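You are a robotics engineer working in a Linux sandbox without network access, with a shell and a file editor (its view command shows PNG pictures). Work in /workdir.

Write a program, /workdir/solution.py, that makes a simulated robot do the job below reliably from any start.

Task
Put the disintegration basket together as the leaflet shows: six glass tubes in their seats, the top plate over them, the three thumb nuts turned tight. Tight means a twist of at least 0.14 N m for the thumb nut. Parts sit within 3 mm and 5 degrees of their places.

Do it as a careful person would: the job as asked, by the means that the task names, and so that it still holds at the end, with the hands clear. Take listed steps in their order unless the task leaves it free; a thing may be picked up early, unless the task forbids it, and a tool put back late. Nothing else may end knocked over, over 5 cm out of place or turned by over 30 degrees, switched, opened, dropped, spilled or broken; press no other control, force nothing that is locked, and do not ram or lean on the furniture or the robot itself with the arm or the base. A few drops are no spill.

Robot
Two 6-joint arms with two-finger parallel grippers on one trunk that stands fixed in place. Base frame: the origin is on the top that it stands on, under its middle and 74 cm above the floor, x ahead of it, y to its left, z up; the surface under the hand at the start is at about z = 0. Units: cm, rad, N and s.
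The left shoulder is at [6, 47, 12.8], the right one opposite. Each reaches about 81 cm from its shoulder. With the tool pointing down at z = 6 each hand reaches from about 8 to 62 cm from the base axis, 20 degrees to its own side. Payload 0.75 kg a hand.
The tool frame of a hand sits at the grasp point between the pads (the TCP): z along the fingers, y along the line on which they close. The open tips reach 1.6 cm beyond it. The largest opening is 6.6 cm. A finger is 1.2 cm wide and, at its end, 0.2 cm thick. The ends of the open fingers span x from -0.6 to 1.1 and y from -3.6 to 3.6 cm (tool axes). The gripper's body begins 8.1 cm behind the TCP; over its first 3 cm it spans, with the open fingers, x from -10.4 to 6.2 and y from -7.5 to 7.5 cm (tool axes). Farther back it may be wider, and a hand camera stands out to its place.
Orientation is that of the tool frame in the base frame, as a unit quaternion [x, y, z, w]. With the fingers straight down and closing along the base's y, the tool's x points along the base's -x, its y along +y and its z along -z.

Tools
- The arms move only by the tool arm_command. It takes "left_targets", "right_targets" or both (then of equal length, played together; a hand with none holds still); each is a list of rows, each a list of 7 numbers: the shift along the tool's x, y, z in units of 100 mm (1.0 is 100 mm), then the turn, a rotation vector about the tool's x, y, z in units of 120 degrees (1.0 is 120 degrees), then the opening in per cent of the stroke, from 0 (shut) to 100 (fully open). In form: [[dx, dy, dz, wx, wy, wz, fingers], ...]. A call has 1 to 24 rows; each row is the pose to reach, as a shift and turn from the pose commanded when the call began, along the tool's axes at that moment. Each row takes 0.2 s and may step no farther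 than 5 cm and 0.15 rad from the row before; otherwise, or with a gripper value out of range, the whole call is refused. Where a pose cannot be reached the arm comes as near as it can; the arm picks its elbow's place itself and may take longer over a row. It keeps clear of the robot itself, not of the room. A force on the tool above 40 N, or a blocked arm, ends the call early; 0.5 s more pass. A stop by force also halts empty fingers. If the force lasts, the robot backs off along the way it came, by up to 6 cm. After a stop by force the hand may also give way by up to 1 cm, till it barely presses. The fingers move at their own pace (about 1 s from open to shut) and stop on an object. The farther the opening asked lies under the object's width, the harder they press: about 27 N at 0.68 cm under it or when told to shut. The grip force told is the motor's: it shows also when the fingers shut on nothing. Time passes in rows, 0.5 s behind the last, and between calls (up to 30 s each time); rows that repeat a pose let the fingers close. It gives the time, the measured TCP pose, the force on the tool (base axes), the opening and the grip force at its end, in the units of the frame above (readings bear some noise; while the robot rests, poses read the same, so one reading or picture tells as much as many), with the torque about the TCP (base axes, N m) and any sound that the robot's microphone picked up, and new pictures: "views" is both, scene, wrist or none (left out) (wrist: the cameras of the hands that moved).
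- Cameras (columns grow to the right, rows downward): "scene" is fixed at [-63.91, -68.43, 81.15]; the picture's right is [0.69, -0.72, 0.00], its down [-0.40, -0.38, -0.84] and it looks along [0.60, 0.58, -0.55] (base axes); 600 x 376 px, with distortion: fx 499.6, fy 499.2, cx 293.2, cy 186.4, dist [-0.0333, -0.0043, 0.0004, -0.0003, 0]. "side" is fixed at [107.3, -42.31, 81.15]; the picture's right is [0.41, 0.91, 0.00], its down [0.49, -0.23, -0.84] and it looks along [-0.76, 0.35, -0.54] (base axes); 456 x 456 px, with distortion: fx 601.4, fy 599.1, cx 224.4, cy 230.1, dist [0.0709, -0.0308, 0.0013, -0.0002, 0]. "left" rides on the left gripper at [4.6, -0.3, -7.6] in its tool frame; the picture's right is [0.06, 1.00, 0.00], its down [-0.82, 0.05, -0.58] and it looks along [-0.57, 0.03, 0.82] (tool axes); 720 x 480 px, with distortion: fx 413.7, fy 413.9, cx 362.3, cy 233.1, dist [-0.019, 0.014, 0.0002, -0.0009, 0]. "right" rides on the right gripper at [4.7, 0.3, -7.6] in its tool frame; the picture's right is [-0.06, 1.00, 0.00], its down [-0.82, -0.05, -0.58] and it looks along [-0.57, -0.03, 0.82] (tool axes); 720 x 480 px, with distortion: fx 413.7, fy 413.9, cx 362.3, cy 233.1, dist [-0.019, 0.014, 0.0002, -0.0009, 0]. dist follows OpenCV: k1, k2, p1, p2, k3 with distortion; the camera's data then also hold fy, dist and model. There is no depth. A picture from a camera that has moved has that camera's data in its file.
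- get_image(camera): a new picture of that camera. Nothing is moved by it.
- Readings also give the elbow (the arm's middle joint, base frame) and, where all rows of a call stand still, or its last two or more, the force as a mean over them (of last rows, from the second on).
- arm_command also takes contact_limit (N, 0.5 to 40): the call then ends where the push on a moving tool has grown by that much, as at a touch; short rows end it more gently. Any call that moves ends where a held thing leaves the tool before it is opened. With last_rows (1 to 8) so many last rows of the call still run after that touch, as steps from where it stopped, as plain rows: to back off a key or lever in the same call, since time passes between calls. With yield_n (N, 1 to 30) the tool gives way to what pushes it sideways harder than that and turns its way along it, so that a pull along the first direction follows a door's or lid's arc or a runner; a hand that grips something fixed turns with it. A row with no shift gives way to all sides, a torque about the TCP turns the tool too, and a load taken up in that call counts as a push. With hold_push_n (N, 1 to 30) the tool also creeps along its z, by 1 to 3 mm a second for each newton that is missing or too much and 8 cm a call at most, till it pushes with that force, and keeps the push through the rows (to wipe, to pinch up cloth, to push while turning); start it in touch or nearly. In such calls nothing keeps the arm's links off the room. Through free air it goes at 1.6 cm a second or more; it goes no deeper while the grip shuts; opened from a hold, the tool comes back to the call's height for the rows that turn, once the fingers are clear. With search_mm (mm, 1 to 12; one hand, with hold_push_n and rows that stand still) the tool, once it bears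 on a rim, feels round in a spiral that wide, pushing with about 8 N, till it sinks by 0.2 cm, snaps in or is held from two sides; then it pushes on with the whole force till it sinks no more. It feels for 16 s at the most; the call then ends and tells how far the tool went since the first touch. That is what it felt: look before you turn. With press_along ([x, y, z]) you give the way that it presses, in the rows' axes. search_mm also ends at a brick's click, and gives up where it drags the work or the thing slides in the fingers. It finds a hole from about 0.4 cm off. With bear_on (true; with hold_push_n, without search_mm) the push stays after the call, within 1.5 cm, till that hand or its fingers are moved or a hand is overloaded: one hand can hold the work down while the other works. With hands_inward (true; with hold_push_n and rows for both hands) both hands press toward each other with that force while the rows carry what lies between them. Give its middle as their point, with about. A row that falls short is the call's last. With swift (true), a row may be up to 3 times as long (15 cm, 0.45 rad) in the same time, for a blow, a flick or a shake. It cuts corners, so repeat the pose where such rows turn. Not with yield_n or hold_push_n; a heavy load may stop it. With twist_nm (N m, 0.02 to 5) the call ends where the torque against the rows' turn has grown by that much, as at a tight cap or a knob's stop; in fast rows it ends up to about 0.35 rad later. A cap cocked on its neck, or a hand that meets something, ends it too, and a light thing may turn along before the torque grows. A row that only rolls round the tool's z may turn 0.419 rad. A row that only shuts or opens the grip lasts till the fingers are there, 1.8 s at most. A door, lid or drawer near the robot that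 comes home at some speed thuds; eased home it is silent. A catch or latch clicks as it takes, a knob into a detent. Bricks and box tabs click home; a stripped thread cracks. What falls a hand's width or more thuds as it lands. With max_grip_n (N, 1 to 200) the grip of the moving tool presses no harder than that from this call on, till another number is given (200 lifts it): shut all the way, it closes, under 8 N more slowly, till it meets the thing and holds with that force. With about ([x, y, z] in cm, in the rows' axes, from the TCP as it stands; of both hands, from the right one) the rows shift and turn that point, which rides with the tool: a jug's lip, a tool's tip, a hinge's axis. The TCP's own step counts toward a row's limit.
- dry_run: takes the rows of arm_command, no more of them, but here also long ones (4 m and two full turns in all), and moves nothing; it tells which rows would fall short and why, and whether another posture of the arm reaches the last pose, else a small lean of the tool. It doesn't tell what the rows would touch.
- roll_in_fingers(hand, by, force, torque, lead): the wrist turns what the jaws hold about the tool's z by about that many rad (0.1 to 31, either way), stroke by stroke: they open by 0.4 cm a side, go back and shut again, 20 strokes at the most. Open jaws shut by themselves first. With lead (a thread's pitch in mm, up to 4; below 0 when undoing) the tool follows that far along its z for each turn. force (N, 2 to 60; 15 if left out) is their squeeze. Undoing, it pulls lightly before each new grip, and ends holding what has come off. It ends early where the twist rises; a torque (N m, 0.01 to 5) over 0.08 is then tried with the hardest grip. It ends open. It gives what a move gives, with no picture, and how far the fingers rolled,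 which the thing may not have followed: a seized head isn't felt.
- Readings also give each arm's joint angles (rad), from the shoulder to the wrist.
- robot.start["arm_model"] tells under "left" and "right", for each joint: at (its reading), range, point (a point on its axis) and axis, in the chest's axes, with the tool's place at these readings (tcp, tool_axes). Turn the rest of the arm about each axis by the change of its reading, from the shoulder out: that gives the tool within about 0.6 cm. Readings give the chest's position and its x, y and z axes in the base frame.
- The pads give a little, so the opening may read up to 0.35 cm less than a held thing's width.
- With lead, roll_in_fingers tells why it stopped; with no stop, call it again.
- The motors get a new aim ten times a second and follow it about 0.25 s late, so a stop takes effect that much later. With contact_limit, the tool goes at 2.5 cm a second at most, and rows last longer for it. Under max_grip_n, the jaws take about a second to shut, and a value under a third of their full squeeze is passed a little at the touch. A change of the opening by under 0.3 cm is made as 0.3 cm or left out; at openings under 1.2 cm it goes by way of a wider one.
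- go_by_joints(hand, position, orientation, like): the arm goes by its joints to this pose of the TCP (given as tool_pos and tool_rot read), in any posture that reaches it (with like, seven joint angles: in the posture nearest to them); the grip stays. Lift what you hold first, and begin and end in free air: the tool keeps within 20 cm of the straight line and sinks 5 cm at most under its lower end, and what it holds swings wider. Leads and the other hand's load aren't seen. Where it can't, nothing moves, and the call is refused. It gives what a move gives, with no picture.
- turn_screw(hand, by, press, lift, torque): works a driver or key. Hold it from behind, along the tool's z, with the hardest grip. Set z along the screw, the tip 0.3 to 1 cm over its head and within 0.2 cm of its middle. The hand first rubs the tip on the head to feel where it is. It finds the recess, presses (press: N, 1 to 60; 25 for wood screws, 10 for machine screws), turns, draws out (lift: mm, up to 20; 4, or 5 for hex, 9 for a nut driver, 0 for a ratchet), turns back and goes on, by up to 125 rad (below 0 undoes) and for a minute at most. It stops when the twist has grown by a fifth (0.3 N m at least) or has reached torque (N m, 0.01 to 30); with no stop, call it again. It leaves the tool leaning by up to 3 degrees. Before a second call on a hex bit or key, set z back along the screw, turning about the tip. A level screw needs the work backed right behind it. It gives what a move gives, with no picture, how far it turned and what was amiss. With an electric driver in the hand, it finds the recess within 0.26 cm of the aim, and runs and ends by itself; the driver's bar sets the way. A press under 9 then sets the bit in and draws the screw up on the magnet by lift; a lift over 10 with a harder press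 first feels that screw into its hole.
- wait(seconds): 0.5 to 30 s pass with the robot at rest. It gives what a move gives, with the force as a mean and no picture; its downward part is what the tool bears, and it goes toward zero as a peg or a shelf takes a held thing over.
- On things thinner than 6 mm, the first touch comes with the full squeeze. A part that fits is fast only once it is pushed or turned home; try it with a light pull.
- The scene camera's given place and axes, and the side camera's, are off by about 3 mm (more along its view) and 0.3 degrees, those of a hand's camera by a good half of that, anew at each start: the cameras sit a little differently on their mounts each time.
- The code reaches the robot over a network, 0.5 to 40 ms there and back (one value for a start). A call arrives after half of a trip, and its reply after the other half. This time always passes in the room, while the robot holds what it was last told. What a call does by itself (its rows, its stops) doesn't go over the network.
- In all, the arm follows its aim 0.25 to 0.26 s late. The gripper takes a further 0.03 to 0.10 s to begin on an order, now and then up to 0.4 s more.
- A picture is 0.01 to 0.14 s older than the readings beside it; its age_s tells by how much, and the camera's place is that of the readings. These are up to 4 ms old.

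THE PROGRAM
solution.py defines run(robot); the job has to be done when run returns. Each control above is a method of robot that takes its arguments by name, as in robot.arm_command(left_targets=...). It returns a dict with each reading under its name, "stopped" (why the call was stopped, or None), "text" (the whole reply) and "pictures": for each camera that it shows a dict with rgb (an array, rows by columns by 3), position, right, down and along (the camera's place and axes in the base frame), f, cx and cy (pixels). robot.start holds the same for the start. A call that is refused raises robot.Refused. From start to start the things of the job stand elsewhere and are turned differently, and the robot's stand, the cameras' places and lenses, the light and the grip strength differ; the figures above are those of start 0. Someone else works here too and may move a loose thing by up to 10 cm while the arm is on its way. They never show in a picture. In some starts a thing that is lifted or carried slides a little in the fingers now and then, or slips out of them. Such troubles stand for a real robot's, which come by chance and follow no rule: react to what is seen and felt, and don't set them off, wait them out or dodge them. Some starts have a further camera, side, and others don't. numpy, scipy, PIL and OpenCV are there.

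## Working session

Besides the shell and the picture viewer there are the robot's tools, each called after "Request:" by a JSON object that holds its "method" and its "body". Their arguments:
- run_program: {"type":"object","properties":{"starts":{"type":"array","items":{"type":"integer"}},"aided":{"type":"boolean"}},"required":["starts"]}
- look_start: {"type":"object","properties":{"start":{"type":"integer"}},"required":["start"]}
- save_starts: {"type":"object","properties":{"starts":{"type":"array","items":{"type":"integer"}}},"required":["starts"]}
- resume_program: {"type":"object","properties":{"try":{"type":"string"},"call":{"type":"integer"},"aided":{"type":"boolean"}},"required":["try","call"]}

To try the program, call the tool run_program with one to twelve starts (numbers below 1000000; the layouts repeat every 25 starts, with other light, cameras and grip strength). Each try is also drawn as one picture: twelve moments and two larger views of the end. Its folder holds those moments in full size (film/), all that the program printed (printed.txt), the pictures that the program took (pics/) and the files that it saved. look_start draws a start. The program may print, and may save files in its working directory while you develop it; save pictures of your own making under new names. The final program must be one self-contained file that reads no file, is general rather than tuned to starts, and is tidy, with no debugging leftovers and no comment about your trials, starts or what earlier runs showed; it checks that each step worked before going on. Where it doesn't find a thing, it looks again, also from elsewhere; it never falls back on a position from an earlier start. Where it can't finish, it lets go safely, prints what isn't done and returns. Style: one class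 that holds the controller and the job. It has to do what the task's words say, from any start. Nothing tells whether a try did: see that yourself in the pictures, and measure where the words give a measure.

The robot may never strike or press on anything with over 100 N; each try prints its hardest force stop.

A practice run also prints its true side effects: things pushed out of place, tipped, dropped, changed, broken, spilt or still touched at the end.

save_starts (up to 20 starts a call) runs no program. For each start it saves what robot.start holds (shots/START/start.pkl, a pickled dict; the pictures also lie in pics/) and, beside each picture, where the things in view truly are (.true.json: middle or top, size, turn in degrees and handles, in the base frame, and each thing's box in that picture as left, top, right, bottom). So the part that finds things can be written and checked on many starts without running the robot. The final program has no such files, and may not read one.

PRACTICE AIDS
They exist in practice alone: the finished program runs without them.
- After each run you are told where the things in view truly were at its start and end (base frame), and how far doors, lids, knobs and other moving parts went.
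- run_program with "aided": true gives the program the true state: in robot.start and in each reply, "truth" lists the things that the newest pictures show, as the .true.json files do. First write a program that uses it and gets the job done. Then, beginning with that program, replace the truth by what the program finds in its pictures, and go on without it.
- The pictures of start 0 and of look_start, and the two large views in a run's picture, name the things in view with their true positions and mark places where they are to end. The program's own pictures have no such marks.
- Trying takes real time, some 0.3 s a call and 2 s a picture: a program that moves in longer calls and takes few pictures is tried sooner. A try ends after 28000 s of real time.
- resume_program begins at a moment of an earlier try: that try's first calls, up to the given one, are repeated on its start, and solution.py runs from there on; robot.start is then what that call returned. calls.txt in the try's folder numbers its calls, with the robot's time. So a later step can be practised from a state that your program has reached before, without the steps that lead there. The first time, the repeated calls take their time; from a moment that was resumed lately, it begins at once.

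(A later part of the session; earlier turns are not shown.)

```bash
cd /workdir; cat src/p6*.py src/p7*.py
```

```text
    # -------------------------------------------------------------------------------- looking

    def look(self, hand):
        """A new picture of the hand's camera, with the calibrated pose of the camera."""
        arm = self.arms[hand]
        view = make_view(self.robot.get_image(camera=hand)['pictures'][hand])
        q = inverse(arm.chain, view.pose @ inv(arm.given_mount), arm.q)
        if q is not None:
            arm.q = q
        view.hand, view.q, view.opening = hand, arm.q.copy(), arm.opening
        return self.place_view(view)

    def place_view(self, view):
        view.mount = self.mount(view.hand)
        view.tool = self.tool(view.hand, view.q)
        view.pose = view.tool @ view.mount
        return view

    def viewpoint(self, hand, target, distance, yaw, pitch=0.0, angle=0.42):
        """The tool pose that shows target at this distance, angle away from the tool's z."""
        R = downward(yaw, pitch)
        sight = R @ (-np.sin(angle), 0, np.cos(angle))
        return pose(R, np.asarray(target) - distance * sight - R @ self.mount(hand)[:3, 3])

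    def observe(self, hand, target, distance, swing=0.0, pitch=0.0, angle=0.42, opening=STROKE):
        """Take a picture of target from as near to the wished viewpoint as there is room; None if there is none."""
        arm = self.arms[hand]
        opening = None if arm.load else opening
        skin, solids = self.skin(hand, opening), self.obstacles(hand)
        changes = itertools.product((0, 0.5, -0.5, 1.0, -1.0, 1.6, -1.6, 2.4, -2.4), (0, -0.2, 0.2, -0.4, 0.4, -0.65), (0, 3, 7))
        for turned, tipped, farther in sorted(changes, key=lambda c: abs(c[0]) + 2 * abs(c[1]) + 0.25 * c[2]):
            yaw = self.outward(hand, target) + swing + turned
            q = self.solve(hand, self.viewpoint(hand, target, distance + farther, yaw, pitch + tipped, angle), spare=0.15)
            if q is not None and self.room(hand, [q], skin, solids) > 0.7:
                self.travel(hand, q, opening)
                return self.look(hand)
        return None

    # --------------------------------------------------------------------------- calibration

    def calibrate(self):
        """Calibrate both arms on pictures of the frame, again if it has moved meanwhile."""
        for attempt in range(3):
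            sightings = []
            for hand in HANDS:
                sightings += self.sight_frame(hand, sightings, 0.25 * attempt)
                self.park(hand)
            place, misfit = self.adjust_arms(sightings)
            if misfit < 1.3:
                break
        self.basket = Record(kind='basket', pose=place, filled=set(), capped=False, nuts=set(), tight=set())

    def sight_frame(self, hand, earlier, swing):
        """Fitted pictures of the frame from all round."""
        side = np.sign(self.shoulder(hand)[1])
        views, sightings = [], []
        guess = earlier[-1].pose if earlier else None
        for spot in ((20, 0, 1), (20, 8 * side, 1), (20, -8 * side, 1), (12, 0, 1), (28, 0, 1)):
            view = self.observe(hand, spot if guess is None else guess[:3, 3], 30, swing, 0.1)
            fit = view and find_disc(view, 'frame', (2, -24, 40, 24))
            if fit:
                break
        else:
            raise Trouble('the basket frame was not found')
        guess = fit.pose if guess is None else guess
        for turned, pitch, distance in ((0, 0, 23), (1.2, 0, 22), (0.6, -0.35, 24), (0, 0.3, 21), (-0.6, -0.35, 24),
                                        (-1.3, 0, 22), (0, -0.45, 27), (None, 0, 0)):
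            if fit:
                thirds = round(wrap(heading(guess[:3, 0]) - heading(fit.pose[:3, 0])) / (2 * np.pi / 3))
                fit = fit_model([view], fit.pose @ flat_pose(0, 0, 0, thirds * 2 * np.pi / 3), frame_edges, (2, 2))
                spread = inv(fit.information) + np.diag([0.0015] * 3 + [0.03] * 3) ** 2
                sightings.append(Record(hand=hand, q=view.q, pose=fit.pose, seen=inv(view.pose) @ fit.pose,
                                        weight=np.linalg.cholesky(inv(spread)).T))
                views.append(view)
            if turned is not None:
                centre = sightings[-1].pose[:3, 3] * (1, 1, 0) + Z
                view = self.observe(hand, centre, distance, side * turned + swing, pitch, 0.45)
                fit = view and find_disc(view, 'frame', around(centre, 9))
        self.arms[hand].tip_seen = see_fingertips(views)
        return sightings

    def adjust_arms(self, sightings):
        """Find each arm's joint offsets and camera mount that make all sightings agree; gives the frame's pose."""
        guess = sightings[-1].pose
        spread = np.array([0.04, 0.015, 0.015, 0.06, 0.03, 0.05] + [0.003] * 3 + [0.15] * 3)

        def place(x):
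            return flat_pose(guess[0, 3] + x[24], guess[1, 3] + x[25], 0, heading(guess[:3, 0]) + x[26])

        def misfit(x):
            out = []
            for k, (hand, arm) in enumerate(self.arms.items()):
                errors = x[12 * k:12 * k + 12]
                mount = arm.given_mount @ nudge(errors[6:])
                for s in sightings:
                    if s.hand == hand:
                        seen = forward(arm.chain, s.q + errors[:6])[0] @ mount @ s.seen
                        out.append(s.weight @ difference(inv(seen) @ place(x), np.eye(4)))
                out.append(errors / spread)
                if arm.tip_seen is not None:
                    out.append((apply(mount, arm.tip_seen) - (PAD_X, 0, TIP)) / 0.01)
            return np.concatenate(out)

        scale = np.r_[spread, spread, 1, 1, 0.05]
        x = least_squares(misfit, np.zeros(27), x_scale=scale, max_nfev=5).x
        result = least_squares(misfit, x, x_scale=scale, loss='soft_l1', f_scale=2.0, max_nfev=5)
        for k, arm in enumerate(self.arms.values()):
            arm.offsets, arm.mount_error = result.x[12 * k:12 * k + 6], result.x[12 * k + 6:12 * k + 12]
        return place(result.x), np.sqrt(np.mean(result.fun ** 2))


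    # ------------------------------------------------------------------- where the parts are

    def surface(self, point):
        """The spot under the point on the table or on a holder."""
        return np.array([*point[:2], BOARD_TOP * (distances(np.array([(*point[:2], 0.4)]), self.boards)[0] < 0)])

    def stood_up(self, T):
        """The pose set level on its surface if it is nearly so."""
        return pose(align(T[:3, 2], Z) @ T[:3, :3], self.surface(T[:3, 3])) if T[2, 2] > 0.993 else T

    def loose(self, kind):
        return [part for part in self.parts if part.kind == kind]

    def forget(self, part):
        self.parts = [other for other in self.parts if other is not part]

    def survey(self, afresh):
        """Look over the whole table and list the loose parts anew."""
        self.unexplored, self.parts, views = UNEXPLORED, [], []
        for hand in HANDS:
            self.park(hand)
        for hand in HANDS:
            side, off = np.sign(self.shoulder(hand)[1]), self.random.uniform(-2, 2, 3) * (1, 1, 0) * bool(self.boards)
            views += [view for x, y, swing in SURVEY if (view := self.observe(hand, off + (x, y * side, 2), 32, swing * side, 0.15))]
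            self.park(hand)
        foot = find_leaflet(views)
        self.leaflet = self.leaflet if foot is None else leaflet_solids(foot, LEAFLET_WIDTH + 5)
        self.boards = find_holders(views)
        self.parts = [self.basket]
        if afresh:
            self.find_basket()
        discs = [cylinder(self.basket.pose, DISC_R, 0, 13)]
        for view in views if not self.basket.capped else ():
            fit = find_disc(view, 'plate', around(on_level(view, view.centre, 1)[0], 13), 0.5)
            if fit and distances(fit.pose[None, :3, 3], discs)[0] > 2:
                self.parts.append(Record(kind='plate', pose=fit.pose))
                discs.append(cylinder(fit.pose, DISC_R, -1, 10))
                break
        if len(self.basket.filled) < 6:
            self.parts += [Record(kind='tube', pose=self.stood_up(T)) for T in find_tubes(views, TABLE_AREA, self.fixtures() + discs)]
        taken = self.fixtures() + discs + [solid for tube in self.loose('tube') for solid in part_solids(tube)]
        spots = [(merit - 0.1 * sum(norm(spot[:2] - blank[:2]) < 1.5 for blank in self.blanks), spot)
                 for spot, merit in nut_candidates(views, TABLE_AREA)
                 if distances(np.array([spot + 1.4 * Z]), taken + [peg for peg in self.boards if peg[15]])[0] > 0.8]
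        for merit, spot in sorted(spots, key=lambda pair: -pair[0])[:3 - len(self.basket.nuts)]:
            self.parts.append(Record(kind='nut', pose=pose(None, self.surface(spot)), merit=merit, expected=None))
        self.unexplored = []

    def find_basket(self):
        """Find the basket afresh, and see which of its seats and studs are taken."""
        basket, views = self.basket, []
        centre = basket.pose[:3, 3] + 4 * Z
        hand = self.nearer_hand(centre)
        for swing in (0, 0.9, -0.9):
            view = self.observe(hand, centre, 30, swing, 0.1)
            for reach, step, yaws in ((1.2, 0.1, (0, -5, 5)), (11, 0.2, range(-60, 61, 5))) if view and not views else ():
                fit = locate(view, [basket.pose @ flat_pose(0, 0, 0, yaw) for yaw in np.radians(yaws)], model_of(basket),
                             square_grid(reach, step), SLACK['basket'])
                if fit.score > 0.6:
                    basket.pose, views = fit.pose, [view]
                    break
        if not views:
            raise Trouble('the basket was not found')
        views = [view for swing in (0.5, -0.8) if (view := self.observe(hand, basket.pose[:3, 3] + 6 * Z, 22, swing, 0.2))] or views
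        self.relocate(basket, views[-1])
        if basket.capped:
            basket.nuts = {stud for stud in range(3) if max(nut_on_stud(view, basket, stud).score for view in views) > 0.6}
            basket.tight &= basket.nuts
        else:
            basket.filled = {seat for seat in range(6) if np.mean([tube_in_seat(view, basket, seat) for view in views]) > 0.55}
        self.park(hand)

    def relocate(self, part, view, reach=1.2):
        """Measure a part's place afresh; it has to be near where it was."""
        load = self.arms[view.hand].load
        yaws = (0, 0.08, -0.08) if part.kind in ('basket', 'plate') else (0,)
        fit = locate(beside(view, load) if load else view, [part.pose @ flat_pose(0, 0, 0, yaw) for yaw in yaws],
                     model_of(part), square_grid(reach, 0.08), SLACK[part.kind])
        if fit.score < 0.5 or fit.count < 30:
            raise Trouble(f'the {part.kind} is not where it was')
        part.pose = fit.pose
        return fit

    def see_load(self, view):
        """Measure how the part lies in the fingers; it may have slid along their pads."""
        arm = self.arms[view.hand]
        load = arm.load
        if abs(arm.opening - load.width) > 0.25:
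            raise Trouble(f'the {load.kind} has slipped out')
        slack = {'tube': (0.05, 0.05, 0.001, 0.3, 0.3, 0.1), 'nut': (0.01, 0.01, 0.001, 0.3, 0.3, 0.02), 'plate': FREE}[load.kind]
        fit = locate(view, [view.tool @ load.held], model_of(load), square_grid(0.32, 0.04) @ view.tool[:3, :3].T, slack)
        if fit.score < 0.7:
            starts = [view.tool @ pose(turn(tilt * Y), Z) @ pose(None, -Z) @ load.held for tilt in np.arange(-0.3, 0.31, 0.05)]
            shifts = square_grid(1.0, 0.08) @ view.tool[:3, [0, 2, 1]].T
            slid = locate(view, starts, model_of(load), shifts, slack)
            fit = slid if slid.score > fit.score + 0.12 else fit
        if fit.score < 0.45:
            raise Trouble(f'the {load.kind} is not seen in the fingers')
        load.held = inv(view.tool) @ fit.pose
        return fit

    # ------------------------------------------------------------------------------ handling

    def ranked(self, hand, options, least=0.0, skip=None):
        """The options (tool pose, way back from it, opening, cost) for which the hand has reach and room, the best first."""
        solids, found = self.obstacles(hand, skip), []
        for option in options:
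            postures = [self.solve(hand, shifted(option.pose, share * option.back)) for share in (0, 0.5, 1)]
            if any(q is None for q in postures):
                continue
            room = self.room(hand, postures, hand_points(option.opening), solids)
            if room >= least:
                cost = option.cost + self.effort(hand, postures[0]) - 5 * min(room, 0.5)
                found.append(Record(**{**vars(option), 'hand': hand, 'q': postures[0], 'hover': postures[2], 'cost': cost}))
        return sorted(found, key=lambda option: option.cost)

    def best(self, hand, options, least=0.0):
        """The best option that the hand can get to."""
        for option in self.ranked(hand, options, least)[:6]:
            if self.route(hand, option.hover) is not None:
                return option
        raise Trouble('there is no room for the hand')

    def grips_from_above(self, hand, top, depth, openings, across=PAD_X):
        """The grips on a standing thing for which there is room: upright ones, or else slanting ones."""
        for pitches in ((0,), (0.25, -0.25), (0.5, -0.5)):
            grips = self.ranked(hand, [grip for pitch in pitches for grip in upright_grips(top, depth, ALL_ROUND, openings, across, pitch)])
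            if grips:
                break
        return grips

    def reach_for(self, part, grip):
        """Bring the open fingers round a part, guided by the camera; gives the last picture on the way."""
        hand, relative = grip.hand, inv(part.pose) @ grip.pose
        self.travel(hand, grip.hover, grip.opening)
        for _ in range(3):
            view, before = self.look(hand), grip.pose
            self.relocate(part, view)
            grip.pose = part.pose @ relative
            if not self.ranked(hand, [grip], -0.15):
                raise Trouble('there is no room for the hand')
            self.settle(hand, shifted(grip.pose, 0.8 * grip.back), 0.12, height=0.3)
            if norm(difference(grip.pose, before)[3:]) < 0.6:
                break
        self.move(hand, shifted(grip.pose, 0.2 * grip.back), 0.7)
        self.settle(hand, grip.pose, 0.08, (0, 0, TIP), 0.1)
        return view

    def take(self, part, grip, width):
        """Grip a part and lift it clear."""
        hand, arm = grip.hand, self.arms[grip.hand]
        view = self.reach_for(part, grip)
        slack = np.maximum(SLACK[part.kind], (0, 0, 0, 0, 0, 0.3))
        part.pose = fit_model([view, self.look(hand)], part.pose, model_of(part), (6, 4, 3, 2, 2), slack).pose
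        if abs(self.grip(hand, 0) - width) > 0.3:
            raise Trouble(f'the fingers missed the {part.kind}')
        arm.load, part.width, part.held = part, arm.opening, inv(self.tool(hand)) @ part.pose
        part.up = getattr(grip, 'up', Z)
        self.move(hand, shifted(self.tool(hand), 3 * Z), 0.5)
        self.see_load(self.look(hand))

    def let_go(self, hand, wider=0.8, back=4.0):
        """Open the fingers a little and draw them straight back."""
        arm = self.arms[hand]
        if arm.load:
            arm.load.pose, arm.load = self.tool(hand) @ arm.load.held, None
        self.grip(hand, arm.opening + wider)
        self.move(hand, self.tool(hand) @ pose(None, -back * Z), 0.8)

    def free_spots(self, hand, margin):
        """Bare spots of the table within easy reach, the nearest to the hand first."""
        spots = grid_points(TABLE_AREA, 2.5).reshape(-1, 3).astype(float)
        spots = spots[np.abs(norm((spots - self.shoulder(hand))[:, :2], axis=1) - 33) < 13]
        spots = spots[(spots[:, 0] > -2) & (spots[:, 0] < 34) & (np.abs(spots[:, 1]) < 42)]
        solids = self.things() + [cylinder(self.basket.pose, DISC_R + 4, 0, 9)]
        free = np.min([distances(spots + z * Z, solids) for z in (0.4, 3)], axis=0)
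        worth = np.minimum(free, margin + 3) - 0.08 * norm((spots - self.tool(hand)[:3, 3])[:, :2], axis=1)
        return [spots[k] for k in np.argsort(-worth) if free[k] > margin]

    def set_down(self, hand):
        """Put the part in the hand down on a free spot, with the side up that it was gripped for."""
        load = self.arms[hand].load

        def tool_pose(spot, yaw):
            R = self.tool(hand)[:3, :3]
            R = align(R @ load.held[:3, :3] @ load.up, Z) @ R
            R = turn((yaw - heading(R[:, 1])) * Z) @ R
            points = apply(pose(R) @ load.held, PART_SKIN[load.kind])
            return pose(R, spot - (*points.mean(0)[:2], points[:, 2].min()))

        spots = self.free_spots(hand, DISC_R + 1.5 if load.kind == 'plate' else 3.0)
        for first in range(0, len(spots), 12):
            options = [Record(pose=tool_pose(spot, yaw), back=3 * Z, opening=load.width + 1, cost=0.03 * k, spot=spot, yaw=yaw)
                       for k, spot in enumerate(spots[first:first + 12]) for yaw in np.radians(np.arange(0, 360, 20))]
            with suppress(Trouble):
                option = self.best(hand, options, -0.1)
                break
        else:
            raise Trouble('there is no free spot on the table')
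        self.travel(hand, option.hover)
        self.see_load(self.look(hand))
        goal = tool_pose(option.spot, option.yaw)
        self.settle(hand, shifted(goal, 0.8 * Z), 0.3, height=0.2)
        self.move(hand, shifted(goal, -0.15 * Z), 0.2, learn=False)
        self.let_go(hand, 1.0)
        load.pose = self.stood_up(load.pose)

    def mate(self, hand, places, clear, entry, rest):
        """Lower the part in the hand into its place on the basket; gives the place that was chosen.

        Over a place, the part moves freely at the height clear, meets the basket at entry, and comes to rest at rest.
        """
        load, basket = self.arms[hand].load, self.basket

        def goal(place, height, off=0.0):
            return shifted(basket.pose @ place.offset, height * Z + off) @ inv(load.held)

        def measure():
            view = self.look(hand)
            self.see_load(view)
            self.relocate(basket, view)

        def seen_in_place():
            measure()
            miss = difference(self.tool(hand) @ load.held, goal(place, rest) @ load.held)
            return norm(miss[:2]) < 0.12 and norm(miss[3:5]) < 0.2 and miss[5] < 0.4

        place = self.best(hand, [Record(**vars(place), pose=goal(place, 0), back=(clear + 1.5) * Z, opening=load.width + 0.7)
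                                 for place in places], -0.2)
        self.travel(hand, place.hover)
        measure()
        self.settle(hand, goal(place, clear), 0.12, load.held[:3, 3], 0.2)
        for attempt in range(14):
            self.settle(hand, goal(place, entry + 0.5), 0.2, load.held[:3, 3])
            measure()
            off = polar(2.4 * attempt, 0.05 * np.sqrt(max(attempt - 2, 0)))
            sunk = self.sink(hand, goal(place, entry, off), load.held[:3, 3], entry - rest)
            if sunk > max(0.25, entry - rest - 0.35) and (load.kind == 'plate' or seen_in_place()):
                self.let_go(hand, 0.7, 5.5)
                return place
            self.move(hand, shifted(self.tool(hand), (goal(place, entry + 0.5) - self.tool(hand))[2, 3] * Z))
        self.move(hand, goal(place, clear + 1))
        raise Trouble(f'the {load.kind} does not go into its place')

    def shift_basket(self, goal):
        """Move the basket to a pose on the table: by the plate's stem if that is on, or else by a post; gives the hand."""
        basket = self.basket
        motion = goal @ inv(basket.pose)
        if basket.capped:
            grips = upright_grips(shifted(basket.pose, (SHOULDER + STEM_TOP) * Z), 2.2, ALL_ROUND, [2.8], 0.1)
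        else:
            grips = [grip for a in POST_ANGLES for depth in ([0.75] if basket.filled else [3.5]) for grip in upright_grips(
                basket.pose @ flat_pose(*polar(a, POST_RING, POST_TOP), a), depth, np.pi / 2 + np.radians([0, 25, 155, 180, 205, 335]), [2.4])]
        lift = 0.5 * Z * (not basket.filled)
        for grip in sorted((g for hand in HANDS for g in self.ranked(hand, grips)), key=lambda g: g.cost):
            hand = grip.hand
            path = self.line(hand, shifted(motion @ grip.pose, lift), start=grip.q)
            if path and abs(path[-1][5]) < 2.8 and self.room(hand, path, hand_points(2.8), self.obstacles(hand, basket)) > 0.3:
                break
        else:
            raise Trouble('there is no room to move the basket')
        self.park(other_hand(hand))
        self.reach_for(basket, grip)
        if self.grip(hand, 0) < 0.2:
            raise Trouble('the fingers missed the basket')
        held = inv(self.tool(hand)) @ basket.pose
        end = motion @ self.tool(hand)
        try:
            self.move(hand, shifted(self.tool(hand), lift), 0.3)
            self.move(hand, shifted(end, lift), 0.7)
            self.move(hand, end, 0.2, learn=False)
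        finally:
            T = self.tool(hand) @ held
            basket.pose = flat_pose(*T[:2, 3], basket.pose[2, 3], heading(T[:3, 0]))
        self.let_go(hand, 1.2, 5.0)
        self.relocate(basket, self.look(hand))
        return hand
```

```bash
cd /workdir; cat dev/trace_.py dev/e24.py dev/e25.py dev/e27.py; cat dev/ck.txt; cat src/p4z_grips.py
```

```text
"""dev wrapper: logs steps, keeps view records and checkpoints"""
from main import *
from harness import *
import main,re,os,time,traceback,sys,glob
np.set_printoptions(precision=2,suppress=True,linewidth=200)
class Stop(BaseException): pass
class Job(BasketJob):
    steps=0
    def log(s,*a):
        with open('trace.txt','a') as f: print(f'[{s.robot.n+s.robot.base} {s.robot.clock:.0f}s]',*a,file=f)
    def look(s,h):
        v=super().look(h); v.n=s.robot.n+s.robot.base
        a=s.arms[h]; m=Record(**{k:x for k,x in vars(v).items() if k!='rgb'}); m.truth=s.robot.truth; m.load=a.load and Record(**vars(a.load))
        m.basket=s.basket and pickle.loads(pickle.dumps(s.basket))
        with open('views.pkl','ab') as f: pickle.dump(m,f)
        return v
    def near(s,name,p):
        T=[t for t in s.robot.truth or [] if name in t['name'] and 'holder' not in t['name']]
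        if not T: return ''
        t=min(T,key=lambda t:norm(t['centre']-p)); return f"err {p-t['centre']} t{t['tilt']}"
    def centre(s,kind,T): return apply(T,{'tube':TUBE_L/2,'nut':.6,'plate':2.33,'basket':4.575}[kind]*Z)
    def relocate(s,part,view,*a,**k):
        b=part.pose
        try: f=super().relocate(part,view,*a,**k)
        except Trouble: s.log('  relocate FAILED',part.kind,b[:3,3]); raise
        s.log('  see',part.kind,part.pose[:3,3],'d',difference(part.pose,b)[2:]*(57,1,1,1),'%.2f/%d'%(f.score,f.count),s.near({'basket':'frame'}.get(part.kind,part.kind),s.centre(part.kind,part.pose))); return f
    def see_load(s,view):
        l=s.arms[view.hand].load; f=super().see_load(view)
        s.log('  held',l.kind,l.held[:3,3],l.held[:3,2],'%.2f'%f.score,s.near(l.kind,s.centre(l.kind,f.pose))); return f
    def survey(s,*a):
        s.log('survey'); super().survey(*a)
        s.log('  found',len(s.boards),[(p.kind[0],*np.round(s.centre(p.kind,p.pose),1).tolist(),float(round(getattr(p,"merit",p.pose[2,2]),2))) for p in s.parts])
    def move(s,h,goal,step=1.0,**o):
        super().move(h,goal,step,**o)
        if o.get('learn') is False: s.log('  press lag',(s.tool(h)-goal)[:3,3],'F',s.arms[h].force)
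    def sink(s,h,goal,point,depth):
        n=s.robot.n; q=s.arms[h].q; r=super().sink(h,goal,point,depth)
        s.log('  SUNK %.2f/%.2f'%(r,depth),'calls',s.robot.n-n,'off',(apply(s.tool(h),point)-apply(goal,point))[:2],'F',s.arms[h].force); return r
    def grip(s,h,w,**o):
        r=super().grip(h,w,**o); s.log('  grip',h,'%.2f'%w,'->',r,s.tool(h)[:3,3]); return r
    def next_step(s):
        s.steps+=1; pickle.dump(({k:v for k,v in s.__dict__.items() if k!='robot'},{}),open(f'ck_{s.robot.n+s.robot.base}.pkl','wb'))
        b=s.basket; s.log('STEP',s.steps,sorted(b.filled),b.capped,b.nuts,b.tight,'cpu %.0f'%time.process_time())
        if s.until and s.until(s): raise Stop()
        try: super().next_step()
        except Trouble as t:
            s.log('TROUBLE',t,[f'{f.name}:{f.lineno}' for f in traceback.extract_tb(t.__traceback__) if 'main' in f.filename][1:]); s.troubles+=1
            if s.troubles>s.most: raise Stop()
            raise
for name in ('take','set_down','mate','shift_basket','stand_tube','tighten','recover'):
    if hasattr(BasketJob,name):
        def f(s,*a,_n=name,**k):
            s.log(' '+_n,*[x.kind for x in a if hasattr(x,'kind')],*['z %s o %.1f c %.1f'%(x.pose[:3,2],x.opening,x.cost) for x in a if hasattr(x,'back')]); return getattr(BasketJob,_n)(s,*a,**k)
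        setattr(Job,name,f)
def go(robot,until=None,most=3,ck=None,cls=Job,first=None):
    R=Proxy(robot); R.base=0; t0=time.time(); cls.until=staticmethod(until) if until else None; cls.most=most; cls.troubles=0
    try:
        if ck:
            j,_=restore(cls,R,ck); j.troubles=0; R.base=int(re.findall(r'ck_(\d+)',ck)[0])
            if first: first(j); raise Stop()
            try:
                while len(j.basket.tight)<3: j.next_step()
                for h in HANDS: j.park(h)
                raise Stop()
            except Trouble: j.recover()
        else: j=cls(R)
        j.assemble()
    except Stop: pass
    b=j.basket
    print('END',b and (len(b.filled),b.capped,b.nuts,b.tight),'troubles',j.troubles,'calls',R.n,'sim %.0f real %.0f cpu %.0f'%(R.clock,time.time()-t0,time.process_time()))
from trace_ import *
def run(robot): go(robot,until=lambda s:len(s.basket.nuts)>0,most=2)
from trace_ import *
def run(robot): go(robot,until=lambda s:len(s.basket.nuts)>0,most=1,ck=open('/workdir/dev/ck.txt').read().strip())
from e26 import *
import e26
class J(e26.J):
    def centre_on_nut(s,h,stud,*a,**k):
        r=BasketJob.centre_on_nut(s,h,stud,*a,**k); s.log('  nut height %.2f'%r,s.tr(stud)); return r
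    def screw(s,h,stud,fork):
        a=s.arms[h]; s.log('fork at',s.tool(other_hand(h),fork)[:3,3])
        for k in range(23):
            if k%4==0: s.centre_on_nut(h,stud); s.steady(other_hand(h),fork)
            s.roll(h,2*SWING,0,3,max_grip_n=200); s.state(h,f'stroke {k}'); tw=a.twist
            s.roll(h,-2*SWING,2.8)
        s.fork=fork; pickle.dump(({k:v for k,v in s.__dict__.items() if k!='robot'},{}),open(f'ck_{s.robot.n+s.robot.base}.pkl','wb'))
        s.final(h,stud)
    def final(s,h,stud):
        for rep in range(2):
            s.centre_on_nut(h,stud,0,.3)
            for k in range(16):
                s.roll(h,.5 if rep==0 and k<2 else .08,0,4); s.state(h,f'step {k}')
                if k%3==0: s.look(h); s.log('  truth',s.tr(stud))
            s.roll(h,0,2.8,2); s.state(h,'open')
        s.centre_on_nut(h,stud)
        raise Stop()
def run(robot): go(robot,most=0,ck=open('/workdir/dev/ck.txt').read().strip(),cls=J)
/workdir/runs/026_start6/ck_391.pkl


# -------------------------------------------------------------------------------------- grips
# A grip holds the tool's pose, the way back from it to where the hand waits, the opening, and a cost.

def upright_grips(top, depth, yaws, openings, across=PAD_X, pitch=0.0):
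    """Grips along the axis of a round thing, or pitched against it, with the fingertips at this depth under its top."""
    tools = [top @ pose(downward(yaw, pitch), (0.5 - depth) * Z) @ pose(None, (-across, 0, 0.5 - TIP)) for yaw in yaws]
    return [Record(pose=tool, back=-(depth + 2.2) * tool[:3, 2], opening=opening, cost=0.3 * (openings[0] - opening))
            for tool in tools for opening in openings]


def over_nut(basket, stud, roll):
    """The tool's pose with the fingers round the nut on this stud, turned by roll from the middle of a stroke."""
    nut = stud_pose(basket, stud)[:3, 3]
    return pose(downward(heading(nut - basket.pose[:3, 3]) + roll), nut + (0.5 + TIP) * Z)


def tipping_grips(part, up, centres, insets, openings):
    """Slanting grips with which the part can be stood so that its level direction up points upward."""
    T, skin = part.pose, PART_SKIN[part.kind]
    way = T[:3, :3] @ up
    level = unit(np.cross(Z, way))
    grips = []
    for tilt, roll, side, centre, inset in itertools.product(np.radians(np.arange(12, 63, 7)), (0, 0.3, -0.3), (1, -1), centres, insets):
        y = side * turn(roll * way) @ level
        z = side * np.cos(tilt) * np.cross(y, way) - np.sin(tilt) * way
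        tool = pose(np.c_[np.cross(y, z), y, z], apply(T, centre * Z)) @ pose(None, (-PAD_X, 0, inset - TIP))
        hand = hand_points(openings[0])
        spare = (apply(inv(T) @ tool, hand[:, :3]) @ up - (skin @ up).min() - hand[:, 3]).min()
        cost = 2 * abs(roll) + (insets[0] - inset) - 3 * min(spare, 0.5) + 5 * max(0.7 - tilt, 0)
        grips += [Record(pose=tool, back=-4.0 * z, opening=opening, up=up, cost=cost + 0.3 * (openings[0] - opening))
                  for opening in openings if spare > 0]
    return grips
```

```bash
cd /workdir; cat dev/e26.py; cat src/p1*.py; grep -n "^def " src/p2*.py src/p3*.py src/p4_*.py
```

```text
from trace_ import *
class J(Job):
    def tr(s,stud):
        p=stud_pose(s.basket,stud)[:3,3]
        T=[t for t in s.robot.truth if t['name']=='thumb nut']; F=[t for t in s.robot.truth if 'frame' in t['name'] or t['name']=='basket top plate']
        t=min(T,key=lambda t:norm(t['centre']-p)) if T else None
        return (t and (t['centre'],t['yaw'],t['tilt'])),[(f['centre'],f['yaw']) for f in F[:1]]
    def centre_on_nut(s,h,stud,lift=0.):
        r=super().centre_on_nut(h,stud,lift); s.log('  nut height %.2f'%r,s.tr(stud)); return r
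    def state(s,h,tag):
        a=s.arms[h]; o=s.arms[other_hand(h)]
        s.log('  ',tag,'twist %.3f lag %.1f'%(a.twist,(a.aim-a.q)[5]*1000),'open',a.opening,'F',a.force,'tool',s.tool(h)[:3,3],'helper',s.tool(other_hand(h))[:3,3],o.force)
    def note(s,r):
        if hasattr(s,'robot') and hasattr(s.robot,'base') and any(w in r.get('text','') for w in ('crack','sound','click','hear','thud')): s.log('   TEXT',[l for l in r['text'].split('\n') if any(w in l for w in ('crack','sound','click','hear','thud'))])
        return super().note(r)
    def screw(s,h,stud):
        a=s.arms[h]; s.look(other_hand(h))
        for k in range(36):
            if k%4==0: s.centre_on_nut(h,stud)
            s.roll(h,2*SWING,0,max_grip_n=8); s.state(h,f'stroke {k}'); tw=a.twist
            s.roll(h,-2*SWING,2.8)
            if tw>.1 and k>12: break
        for force in (8,12,18,200):
            s.centre_on_nut(h,stud); s.log(' force',force)
            for k in range(10):
                s.roll(h,.16,0,max_grip_n=force); s.state(h,f'step {k}')
            s.look(h); s.log('  truth',s.tr(stud))
            s.roll(h,-1.6,2.8)
        s.centre_on_nut(h,stud)
        raise Stop()
def run(robot): go(robot,most=1,ck=open('/workdir/dev/ck.txt').read().strip(),cls=J)
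"""Assemble a disintegration basket: six glass tubes, the top plate, three thumb nuts.

The arms' readings are off by several degrees, so the program first calibrates each arm on
pictures of the basket frame. Every part is then located with a hand camera by fitting its known
shape to the picture's edges, measured again in the fingers, and checked once it is in place.
Lengths are in cm, angles in rad; poses are 4 x 4 matrices in the base frame.
"""
import itertools
from contextlib import suppress
from types import SimpleNamespace as Record

import cv2
import numpy as np
from numpy.linalg import inv, norm
from scipy.optimize import least_squares
from scipy.spatial.transform import Rotation

HANDS = ('left', 'right')
X, Y, Z = np.eye(3)

# The parts. Frame and top plate share their pattern; z counts from a part's underside.
DISC_R, SEAT_RING, POST_RING = 4.6, 2.88, 3.95
SEAT_ANGLES = np.radians(np.arange(0, 360, 60))
POST_ANGLES = np.radians([90, 210, 330])
FRAME_TOP, SEAT_EDGE, SEAT_FLOOR, SEAT_R = 1.18, 1.06, 0.4, 1.26
POST_R, STUD_R, SHOULDER, POST_TOP = 0.395, 0.24, 7.55, 9.15
PLATE_TOP, HOLE_R, EYE_R, STEM_R, STEM_TOP = 0.6, 1.285, 0.28, 0.595, 4.66
TUBE_R, BORE_R, TUBE_L, TUBE_TOP, TINT_R, BAND = 1.24, 1.05, 7.75, 8.15, 1.1, 0.28
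NUT_R, NUT_H, FACE_R, COLLAR_R, COLLAR_H, THREAD_R, MOUTH_R = 0.98, 1.2, 0.9, 0.6, 0.4, 0.277, 0.33
PLATE_HOLDER, TUBE_HOLDER, BOARD_TOP = (19.0, 12.8), (17.0, 12.0), 0.8
PEGS, PEG_R, PEG_TOP = np.array([(x, y, 0) for x in (-5.8, 0, 5.8) for y in (-2.15, 3.45)]), 0.9, 2.0

# The arms' servos, per joint: half the friction dead band, and the sag per N m of gravity load.
DEAD_BAND = np.array([3.0, 13.0, 4.5, 2.0, 2.5, 2.5]) * 1e-3
SAG = np.array([0.0, 2.7, 2.5, 15.0, 5.0, 0.0]) * 1e-3
JOINTS = [0, 1, 3, 4, 5, 6]
SHOULDER_JOINT = np.arange(6) == 1
TIP, PAD_X, STROKE = 1.6, 0.35, 6.6


# ---------------------------------------------------------------------------------- geometry

def pose(rotation=None, position=(0, 0, 0)):
    T = np.eye(4)
    if rotation is not None:
        T[:3, :3] = rotation
    T[:3, 3] = position
    return T


def turn(vector):
    return cv2.Rodrigues(np.asarray(vector, float))[0]


def turn_vector(rotation):
    return Rotation.from_matrix(rotation).as_rotvec()


def nudge(step):
    """The pose of a small motion given as rotation vector and shift."""
    return pose(turn(step[:3]), step[3:])


def flat_pose(x, y, z, yaw=0.0):
    return pose(turn(yaw * Z), (x, y, z))


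def shifted(T, shift):
    return pose(T[:3, :3], T[:3, 3] + shift)


def apply(T, points):
    return np.asarray(points) @ T[:3, :3].T + T[:3, 3]


def difference(A, B):
    """Rotation vector and shift, in base axes, that take pose B to pose A."""
    return np.r_[turn_vector(A[:3, :3] @ B[:3, :3].T), A[:3, 3] - B[:3, 3]]


def blend(A, B, share):
    step = share * difference(B, A)
    return pose(turn(step[:3]) @ A[:3, :3], A[:3, 3] + step[3:])


def unit(v):
    return v / (norm(v, axis=-1, keepdims=True) + 1e-12)


def polar(angle, radius=1.0, z=0.0):
    return np.array([radius * np.cos(angle), radius * np.sin(angle), z])


def heading(v):
    return np.arctan2(v[1], v[0])


def wrap(angle, period=2 * np.pi):
    return (angle + period / 2) % period - period / 2


def nearest_rotation(matrix):
    u, _, v = np.linalg.svd(matrix)
    return u @ v


def align(a, b):
    """The least rotation that takes direction a to direction b."""
    axis = np.cross(a, b)
    if norm(axis) < 1e-9:
        return np.eye(3) if a @ b > 0 else turn(np.pi * unit(np.cross(a, (0.6, 0.8, 0.0))))
    return turn(unit(axis) * np.arctan2(norm(axis), a @ b))


def axis_pose(position, axis):
    return pose(align(Z, unit(np.asarray(axis, float))), position)


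def downward(yaw, pitch=0.0):
    """Tool axes with the fingers down and the camera facing yaw; pitch swings the fingers back."""
    return turn(yaw * Z) @ np.diag([-1.0, 1.0, -1.0]) @ turn(pitch * Y)


# -------------------------------------------------------------------------------- kinematics

def make_chain(model, chest):
    axes = unit(np.array(model['axis'], float)[JOINTS])
    tool = pose(nearest_rotation(np.array(model['tool_axes']).T), np.add(model['tcp'], chest))
    points = np.array(model['point'])[JOINTS] + chest
    return Record(axes=axes, points=points, tool=tool, at=np.array(model['at'])[JOINTS],
                  limits=np.array(model['range'])[JOINTS], wrist=apply(inv(tool), points[4]),
                  upper=norm(points[2] - points[1]), fore=norm(points[4] - points[2]))


def forward(chain, q):
    """The tool's pose, and the direction and a point of each joint's axis."""
    R, t = np.eye(3), np.zeros(3)
    axes, points = np.empty((6, 3)), np.empty((6, 3))
    for j, angle in enumerate(q - chain.at):
        axes[j], points[j] = R @ chain.axes[j], R @ chain.points[j] + t
        R = R @ turn(chain.axes[j] * angle)
        t = points[j] - R @ chain.points[j]
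    return pose(R, t) @ chain.tool, axes, points


def jacobian(T, axes, points):
    return np.vstack([axes.T, np.cross(axes, T[:3, 3] - points).T])


def inverse(chain, goal, seed):
    """Joint angles near seed that give the pose, or None."""
    q = np.array(seed, float)
    for _ in range(30):
        T, axes, points = forward(chain, q)
        J = jacobian(T, axes, points)
        step = np.linalg.solve(J.T @ J + 1e-6 * np.eye(6), J.T @ difference(goal, T))
        size = np.abs(step).max()
        q += step * min(1.0, 0.5 / max(size, 1e-9))
        if size < 1e-5:
            return q if norm(difference(goal, T)) < 0.01 else None
    return None


def angle_about(axis, a, b):
    """The turn about axis that takes direction a nearest to direction b."""
    return np.arctan2(np.cross(a, b) @ axis, a @ b - (a @ axis) * (b @ axis))


def reach_angles(chain, wrist):
    """Heading and rise of the upper arm, and the elbow's bend, that put the wrist there; None if too far."""
    way = wrist - chain.points[1]
    a, b, d = chain.upper, chain.fore, norm(way)
    if not 8 < d < a + b:
        return None
    rise = np.arcsin(way[2] / d) + np.arccos((a * a + d * d - b * b) / (2 * a * d))
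    return np.array([heading(way), -rise, np.arccos((d * d - a * a - b * b) / (2 * a * b))])


def posture(chain, goal):
    """Joint angles, good to a few mrad, that give the pose with the elbow up and the wrist bent down."""
    angles = reach_angles(chain, apply(goal, chain.wrist))
    if angles is None:
        return None
    change = (angles - reach_angles(chain, chain.points[4])) * (chain.axes[0, 2], 1, 1)
    q = np.r_[wrap(chain.at[:3] + change), 0, 0, 0]
    T, axes, _ = forward(chain, q)
    q[3] = angle_about(axes[3], np.cross(axes[4], T[:3, 2]), goal[:3, 2])
    q[4] = np.arccos(np.clip(T[:3, 2] @ goal[:3, 2], -1, 1))
    bent = turn(q[3] * axes[3]) @ turn(q[4] * axes[4])
    q[5] = angle_about(bent @ axes[5], bent @ T[:3, 0], goal[:3, 0])
    return q


def gravity_load(chain, q):
    """A rough figure for the torque that the arm's own weight puts on each joint."""
    T, axes, p = forward(chain, q)
    masses = ((0.3 * p[1] + 0.7 * p[2], 0.8, 1), ((p[2] + p[4]) / 2, 0.7, 2), ((p[4] + T[:3, 3]) / 2, 0.9, 4))
    load = np.zeros(6)
    for centre, mass, last in masses:
        load[:last + 1] += mass * (np.cross(centre - p, -0.0981 * Z) * axes).sum(1)[:last + 1]
    return load

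src/p2_space.py:5:def block(T, low, high, round_=False):
src/p2_space.py:10:def cylinder(T, radius, low, high):
src/p2_space.py:14:def rod(a, b, radius):
src/p2_space.py:18:def distances(points, solids):
src/p2_space.py:34:def box_surface(low, high, spacing):
src/p2_space.py:39:def cylinder_surface(radius, low, high, spacing=1.2):
src/p2_space.py:51:def finger_points(sections):
src/p2_space.py:62:def hand_points(opening):
src/p2_space.py:68:def arm_solids(chain, q, opening):
src/p2_space.py:81:def leaflet_face(foot):
src/p2_space.py:86:def leaflet_solids(foot, width=LEAFLET_WIDTH):
src/p2_space.py:90:def seat_pose(basket, seat):
src/p2_space.py:94:def stud_pose(basket, stud):
src/p2_space.py:99:def part_solids(part):
src/p3_vision.py:4:def make_view(picture):
src/p3_vision.py:13:def blur(image, sigma):
src/p3_vision.py:17:def layers(view):
src/p3_vision.py:24:def to_pixels(view, points):
src/p3_vision.py:35:def project(view, points):
src/p3_vision.py:39:def rays(view, pixels):
src/p3_vision.py:45:def on_level(view, pixels, z):
src/p3_vision.py:52:def sample(image, pixels, outside=None):
src/p3_vision.py:62:def finger_mask(view):
src/p3_vision.py:74:def prepared(view):
src/p3_vision.py:81:def beside(view, load):
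src/p3_vision.py:95:def rim_edges(centre, radius, count, polarity=0, group=0):
src/p3_vision.py:101:def side_edges(centre, radius, low, high, count, eye, polarity=0, group=0):
src/p3_vision.py:113:def behind(points, eye, centre, radius, low, high):
src/p3_vision.py:123:def near_side(E, eye):
src/p3_vision.py:128:def mouth_edges(centre, eye, count, group=0):
src/p3_vision.py:137:def frame_edges(eye, filled=()):
src/p3_vision.py:152:def plate_edges(eye):
src/p3_vision.py:161:def basket_edges(eye, basket):
src/p3_vision.py:180:def end_arc(z, radius, way, eye, count, polarity=0, group=0):
src/p3_vision.py:188:def tube_edges(eye):
src/p3_vision.py:200:def nut_edges(eye):
src/p3_vision.py:218:def knurl_edges(eye):
src/p3_vision.py:225:def model_of(part):
src/p3_vision.py:232:def edges_in_picture(view, M, E):
src/p3_vision.py:242:def edge_strength(view, pixels, normals, polarity, offsets):
src/p3_vision.py:256:def search_edges(view, pixels, normals, polarity, reach):
src/p3_vision.py:268:def visible_edges(view, T, model):
src/p3_vision.py:282:def fit_model(views, T, model, reaches=(6, 4, 3, 2, 2), slack=FREE):
src/p3_vision.py:315:def edge_field(image, seen, floor):
src/p3_vision.py:322:def slide_model(views, T, model, shifts):
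src/p3_vision.py:338:def locate(view, starts, model, shifts, slack):
src/p3_vision.py:345:def square_grid(half, step):
src/p3_vision.py:350:def around(point, half):
src/p3_vision.py:354:def straight_edges(a, b, count, outward, polarity=0, group=0):
src/p3_vision.py:360:def see_fingertips(views):
src/p4_finding.py:8:def grid_points(area, step, z=0.0):
src/p4_finding.py:13:def top_down(view, z, area, step):
src/p4_finding.py:20:def steepness(view, points):
src/p4_finding.py:26:def mosaic(views, z, area, step, measure):
src/p4_finding.py:37:def match_edges(field, E, step):
src/p4_finding.py:49:def ring_mean(image, inner, outer, step):
src/p4_finding.py:55:def peaks(merits, area, step, spacing, least, most):
src/p4_finding.py:64:def turned_edges(E, yaw):
src/p4_finding.py:68:def find_leaflet(views, step=0.2):
src/p4_finding.py:86:def blueness(image, seen):
src/p4_finding.py:91:def roughness(image, _):
src/p4_finding.py:95:def rectangle_edges(length, width):
src/p4_finding.py:100:def find_holders(views, step=0.2):
src/p4_finding.py:119:def nut_candidates(views, area, step=0.125):
src/p4_finding.py:127:def find_disc(view, kind, area, z=0.0, step=0.125):
src/p4_finding.py:145:def tube_candidates(view, area, step=0.125):
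src/p4_finding.py:164:def best_views(views, T, model, most):
src/p4_finding.py:173:def fit_together(views, T, model, reaches, slack):
src/p4_finding.py:182:def tube_axis(T, count=7):
src/p4_finding.py:186:def find_tubes(views, area, barred=()):
src/p4_finding.py:214:def collar_glint(views, T):
src/p4_finding.py:227:def fit_nut(views, spot, expected=None, reach=1.0):
src/p4_finding.py:251:def tube_in_seat(view, basket, seat):
src/p4_finding.py:258:def nut_on_stud(view, basket, stud):
```

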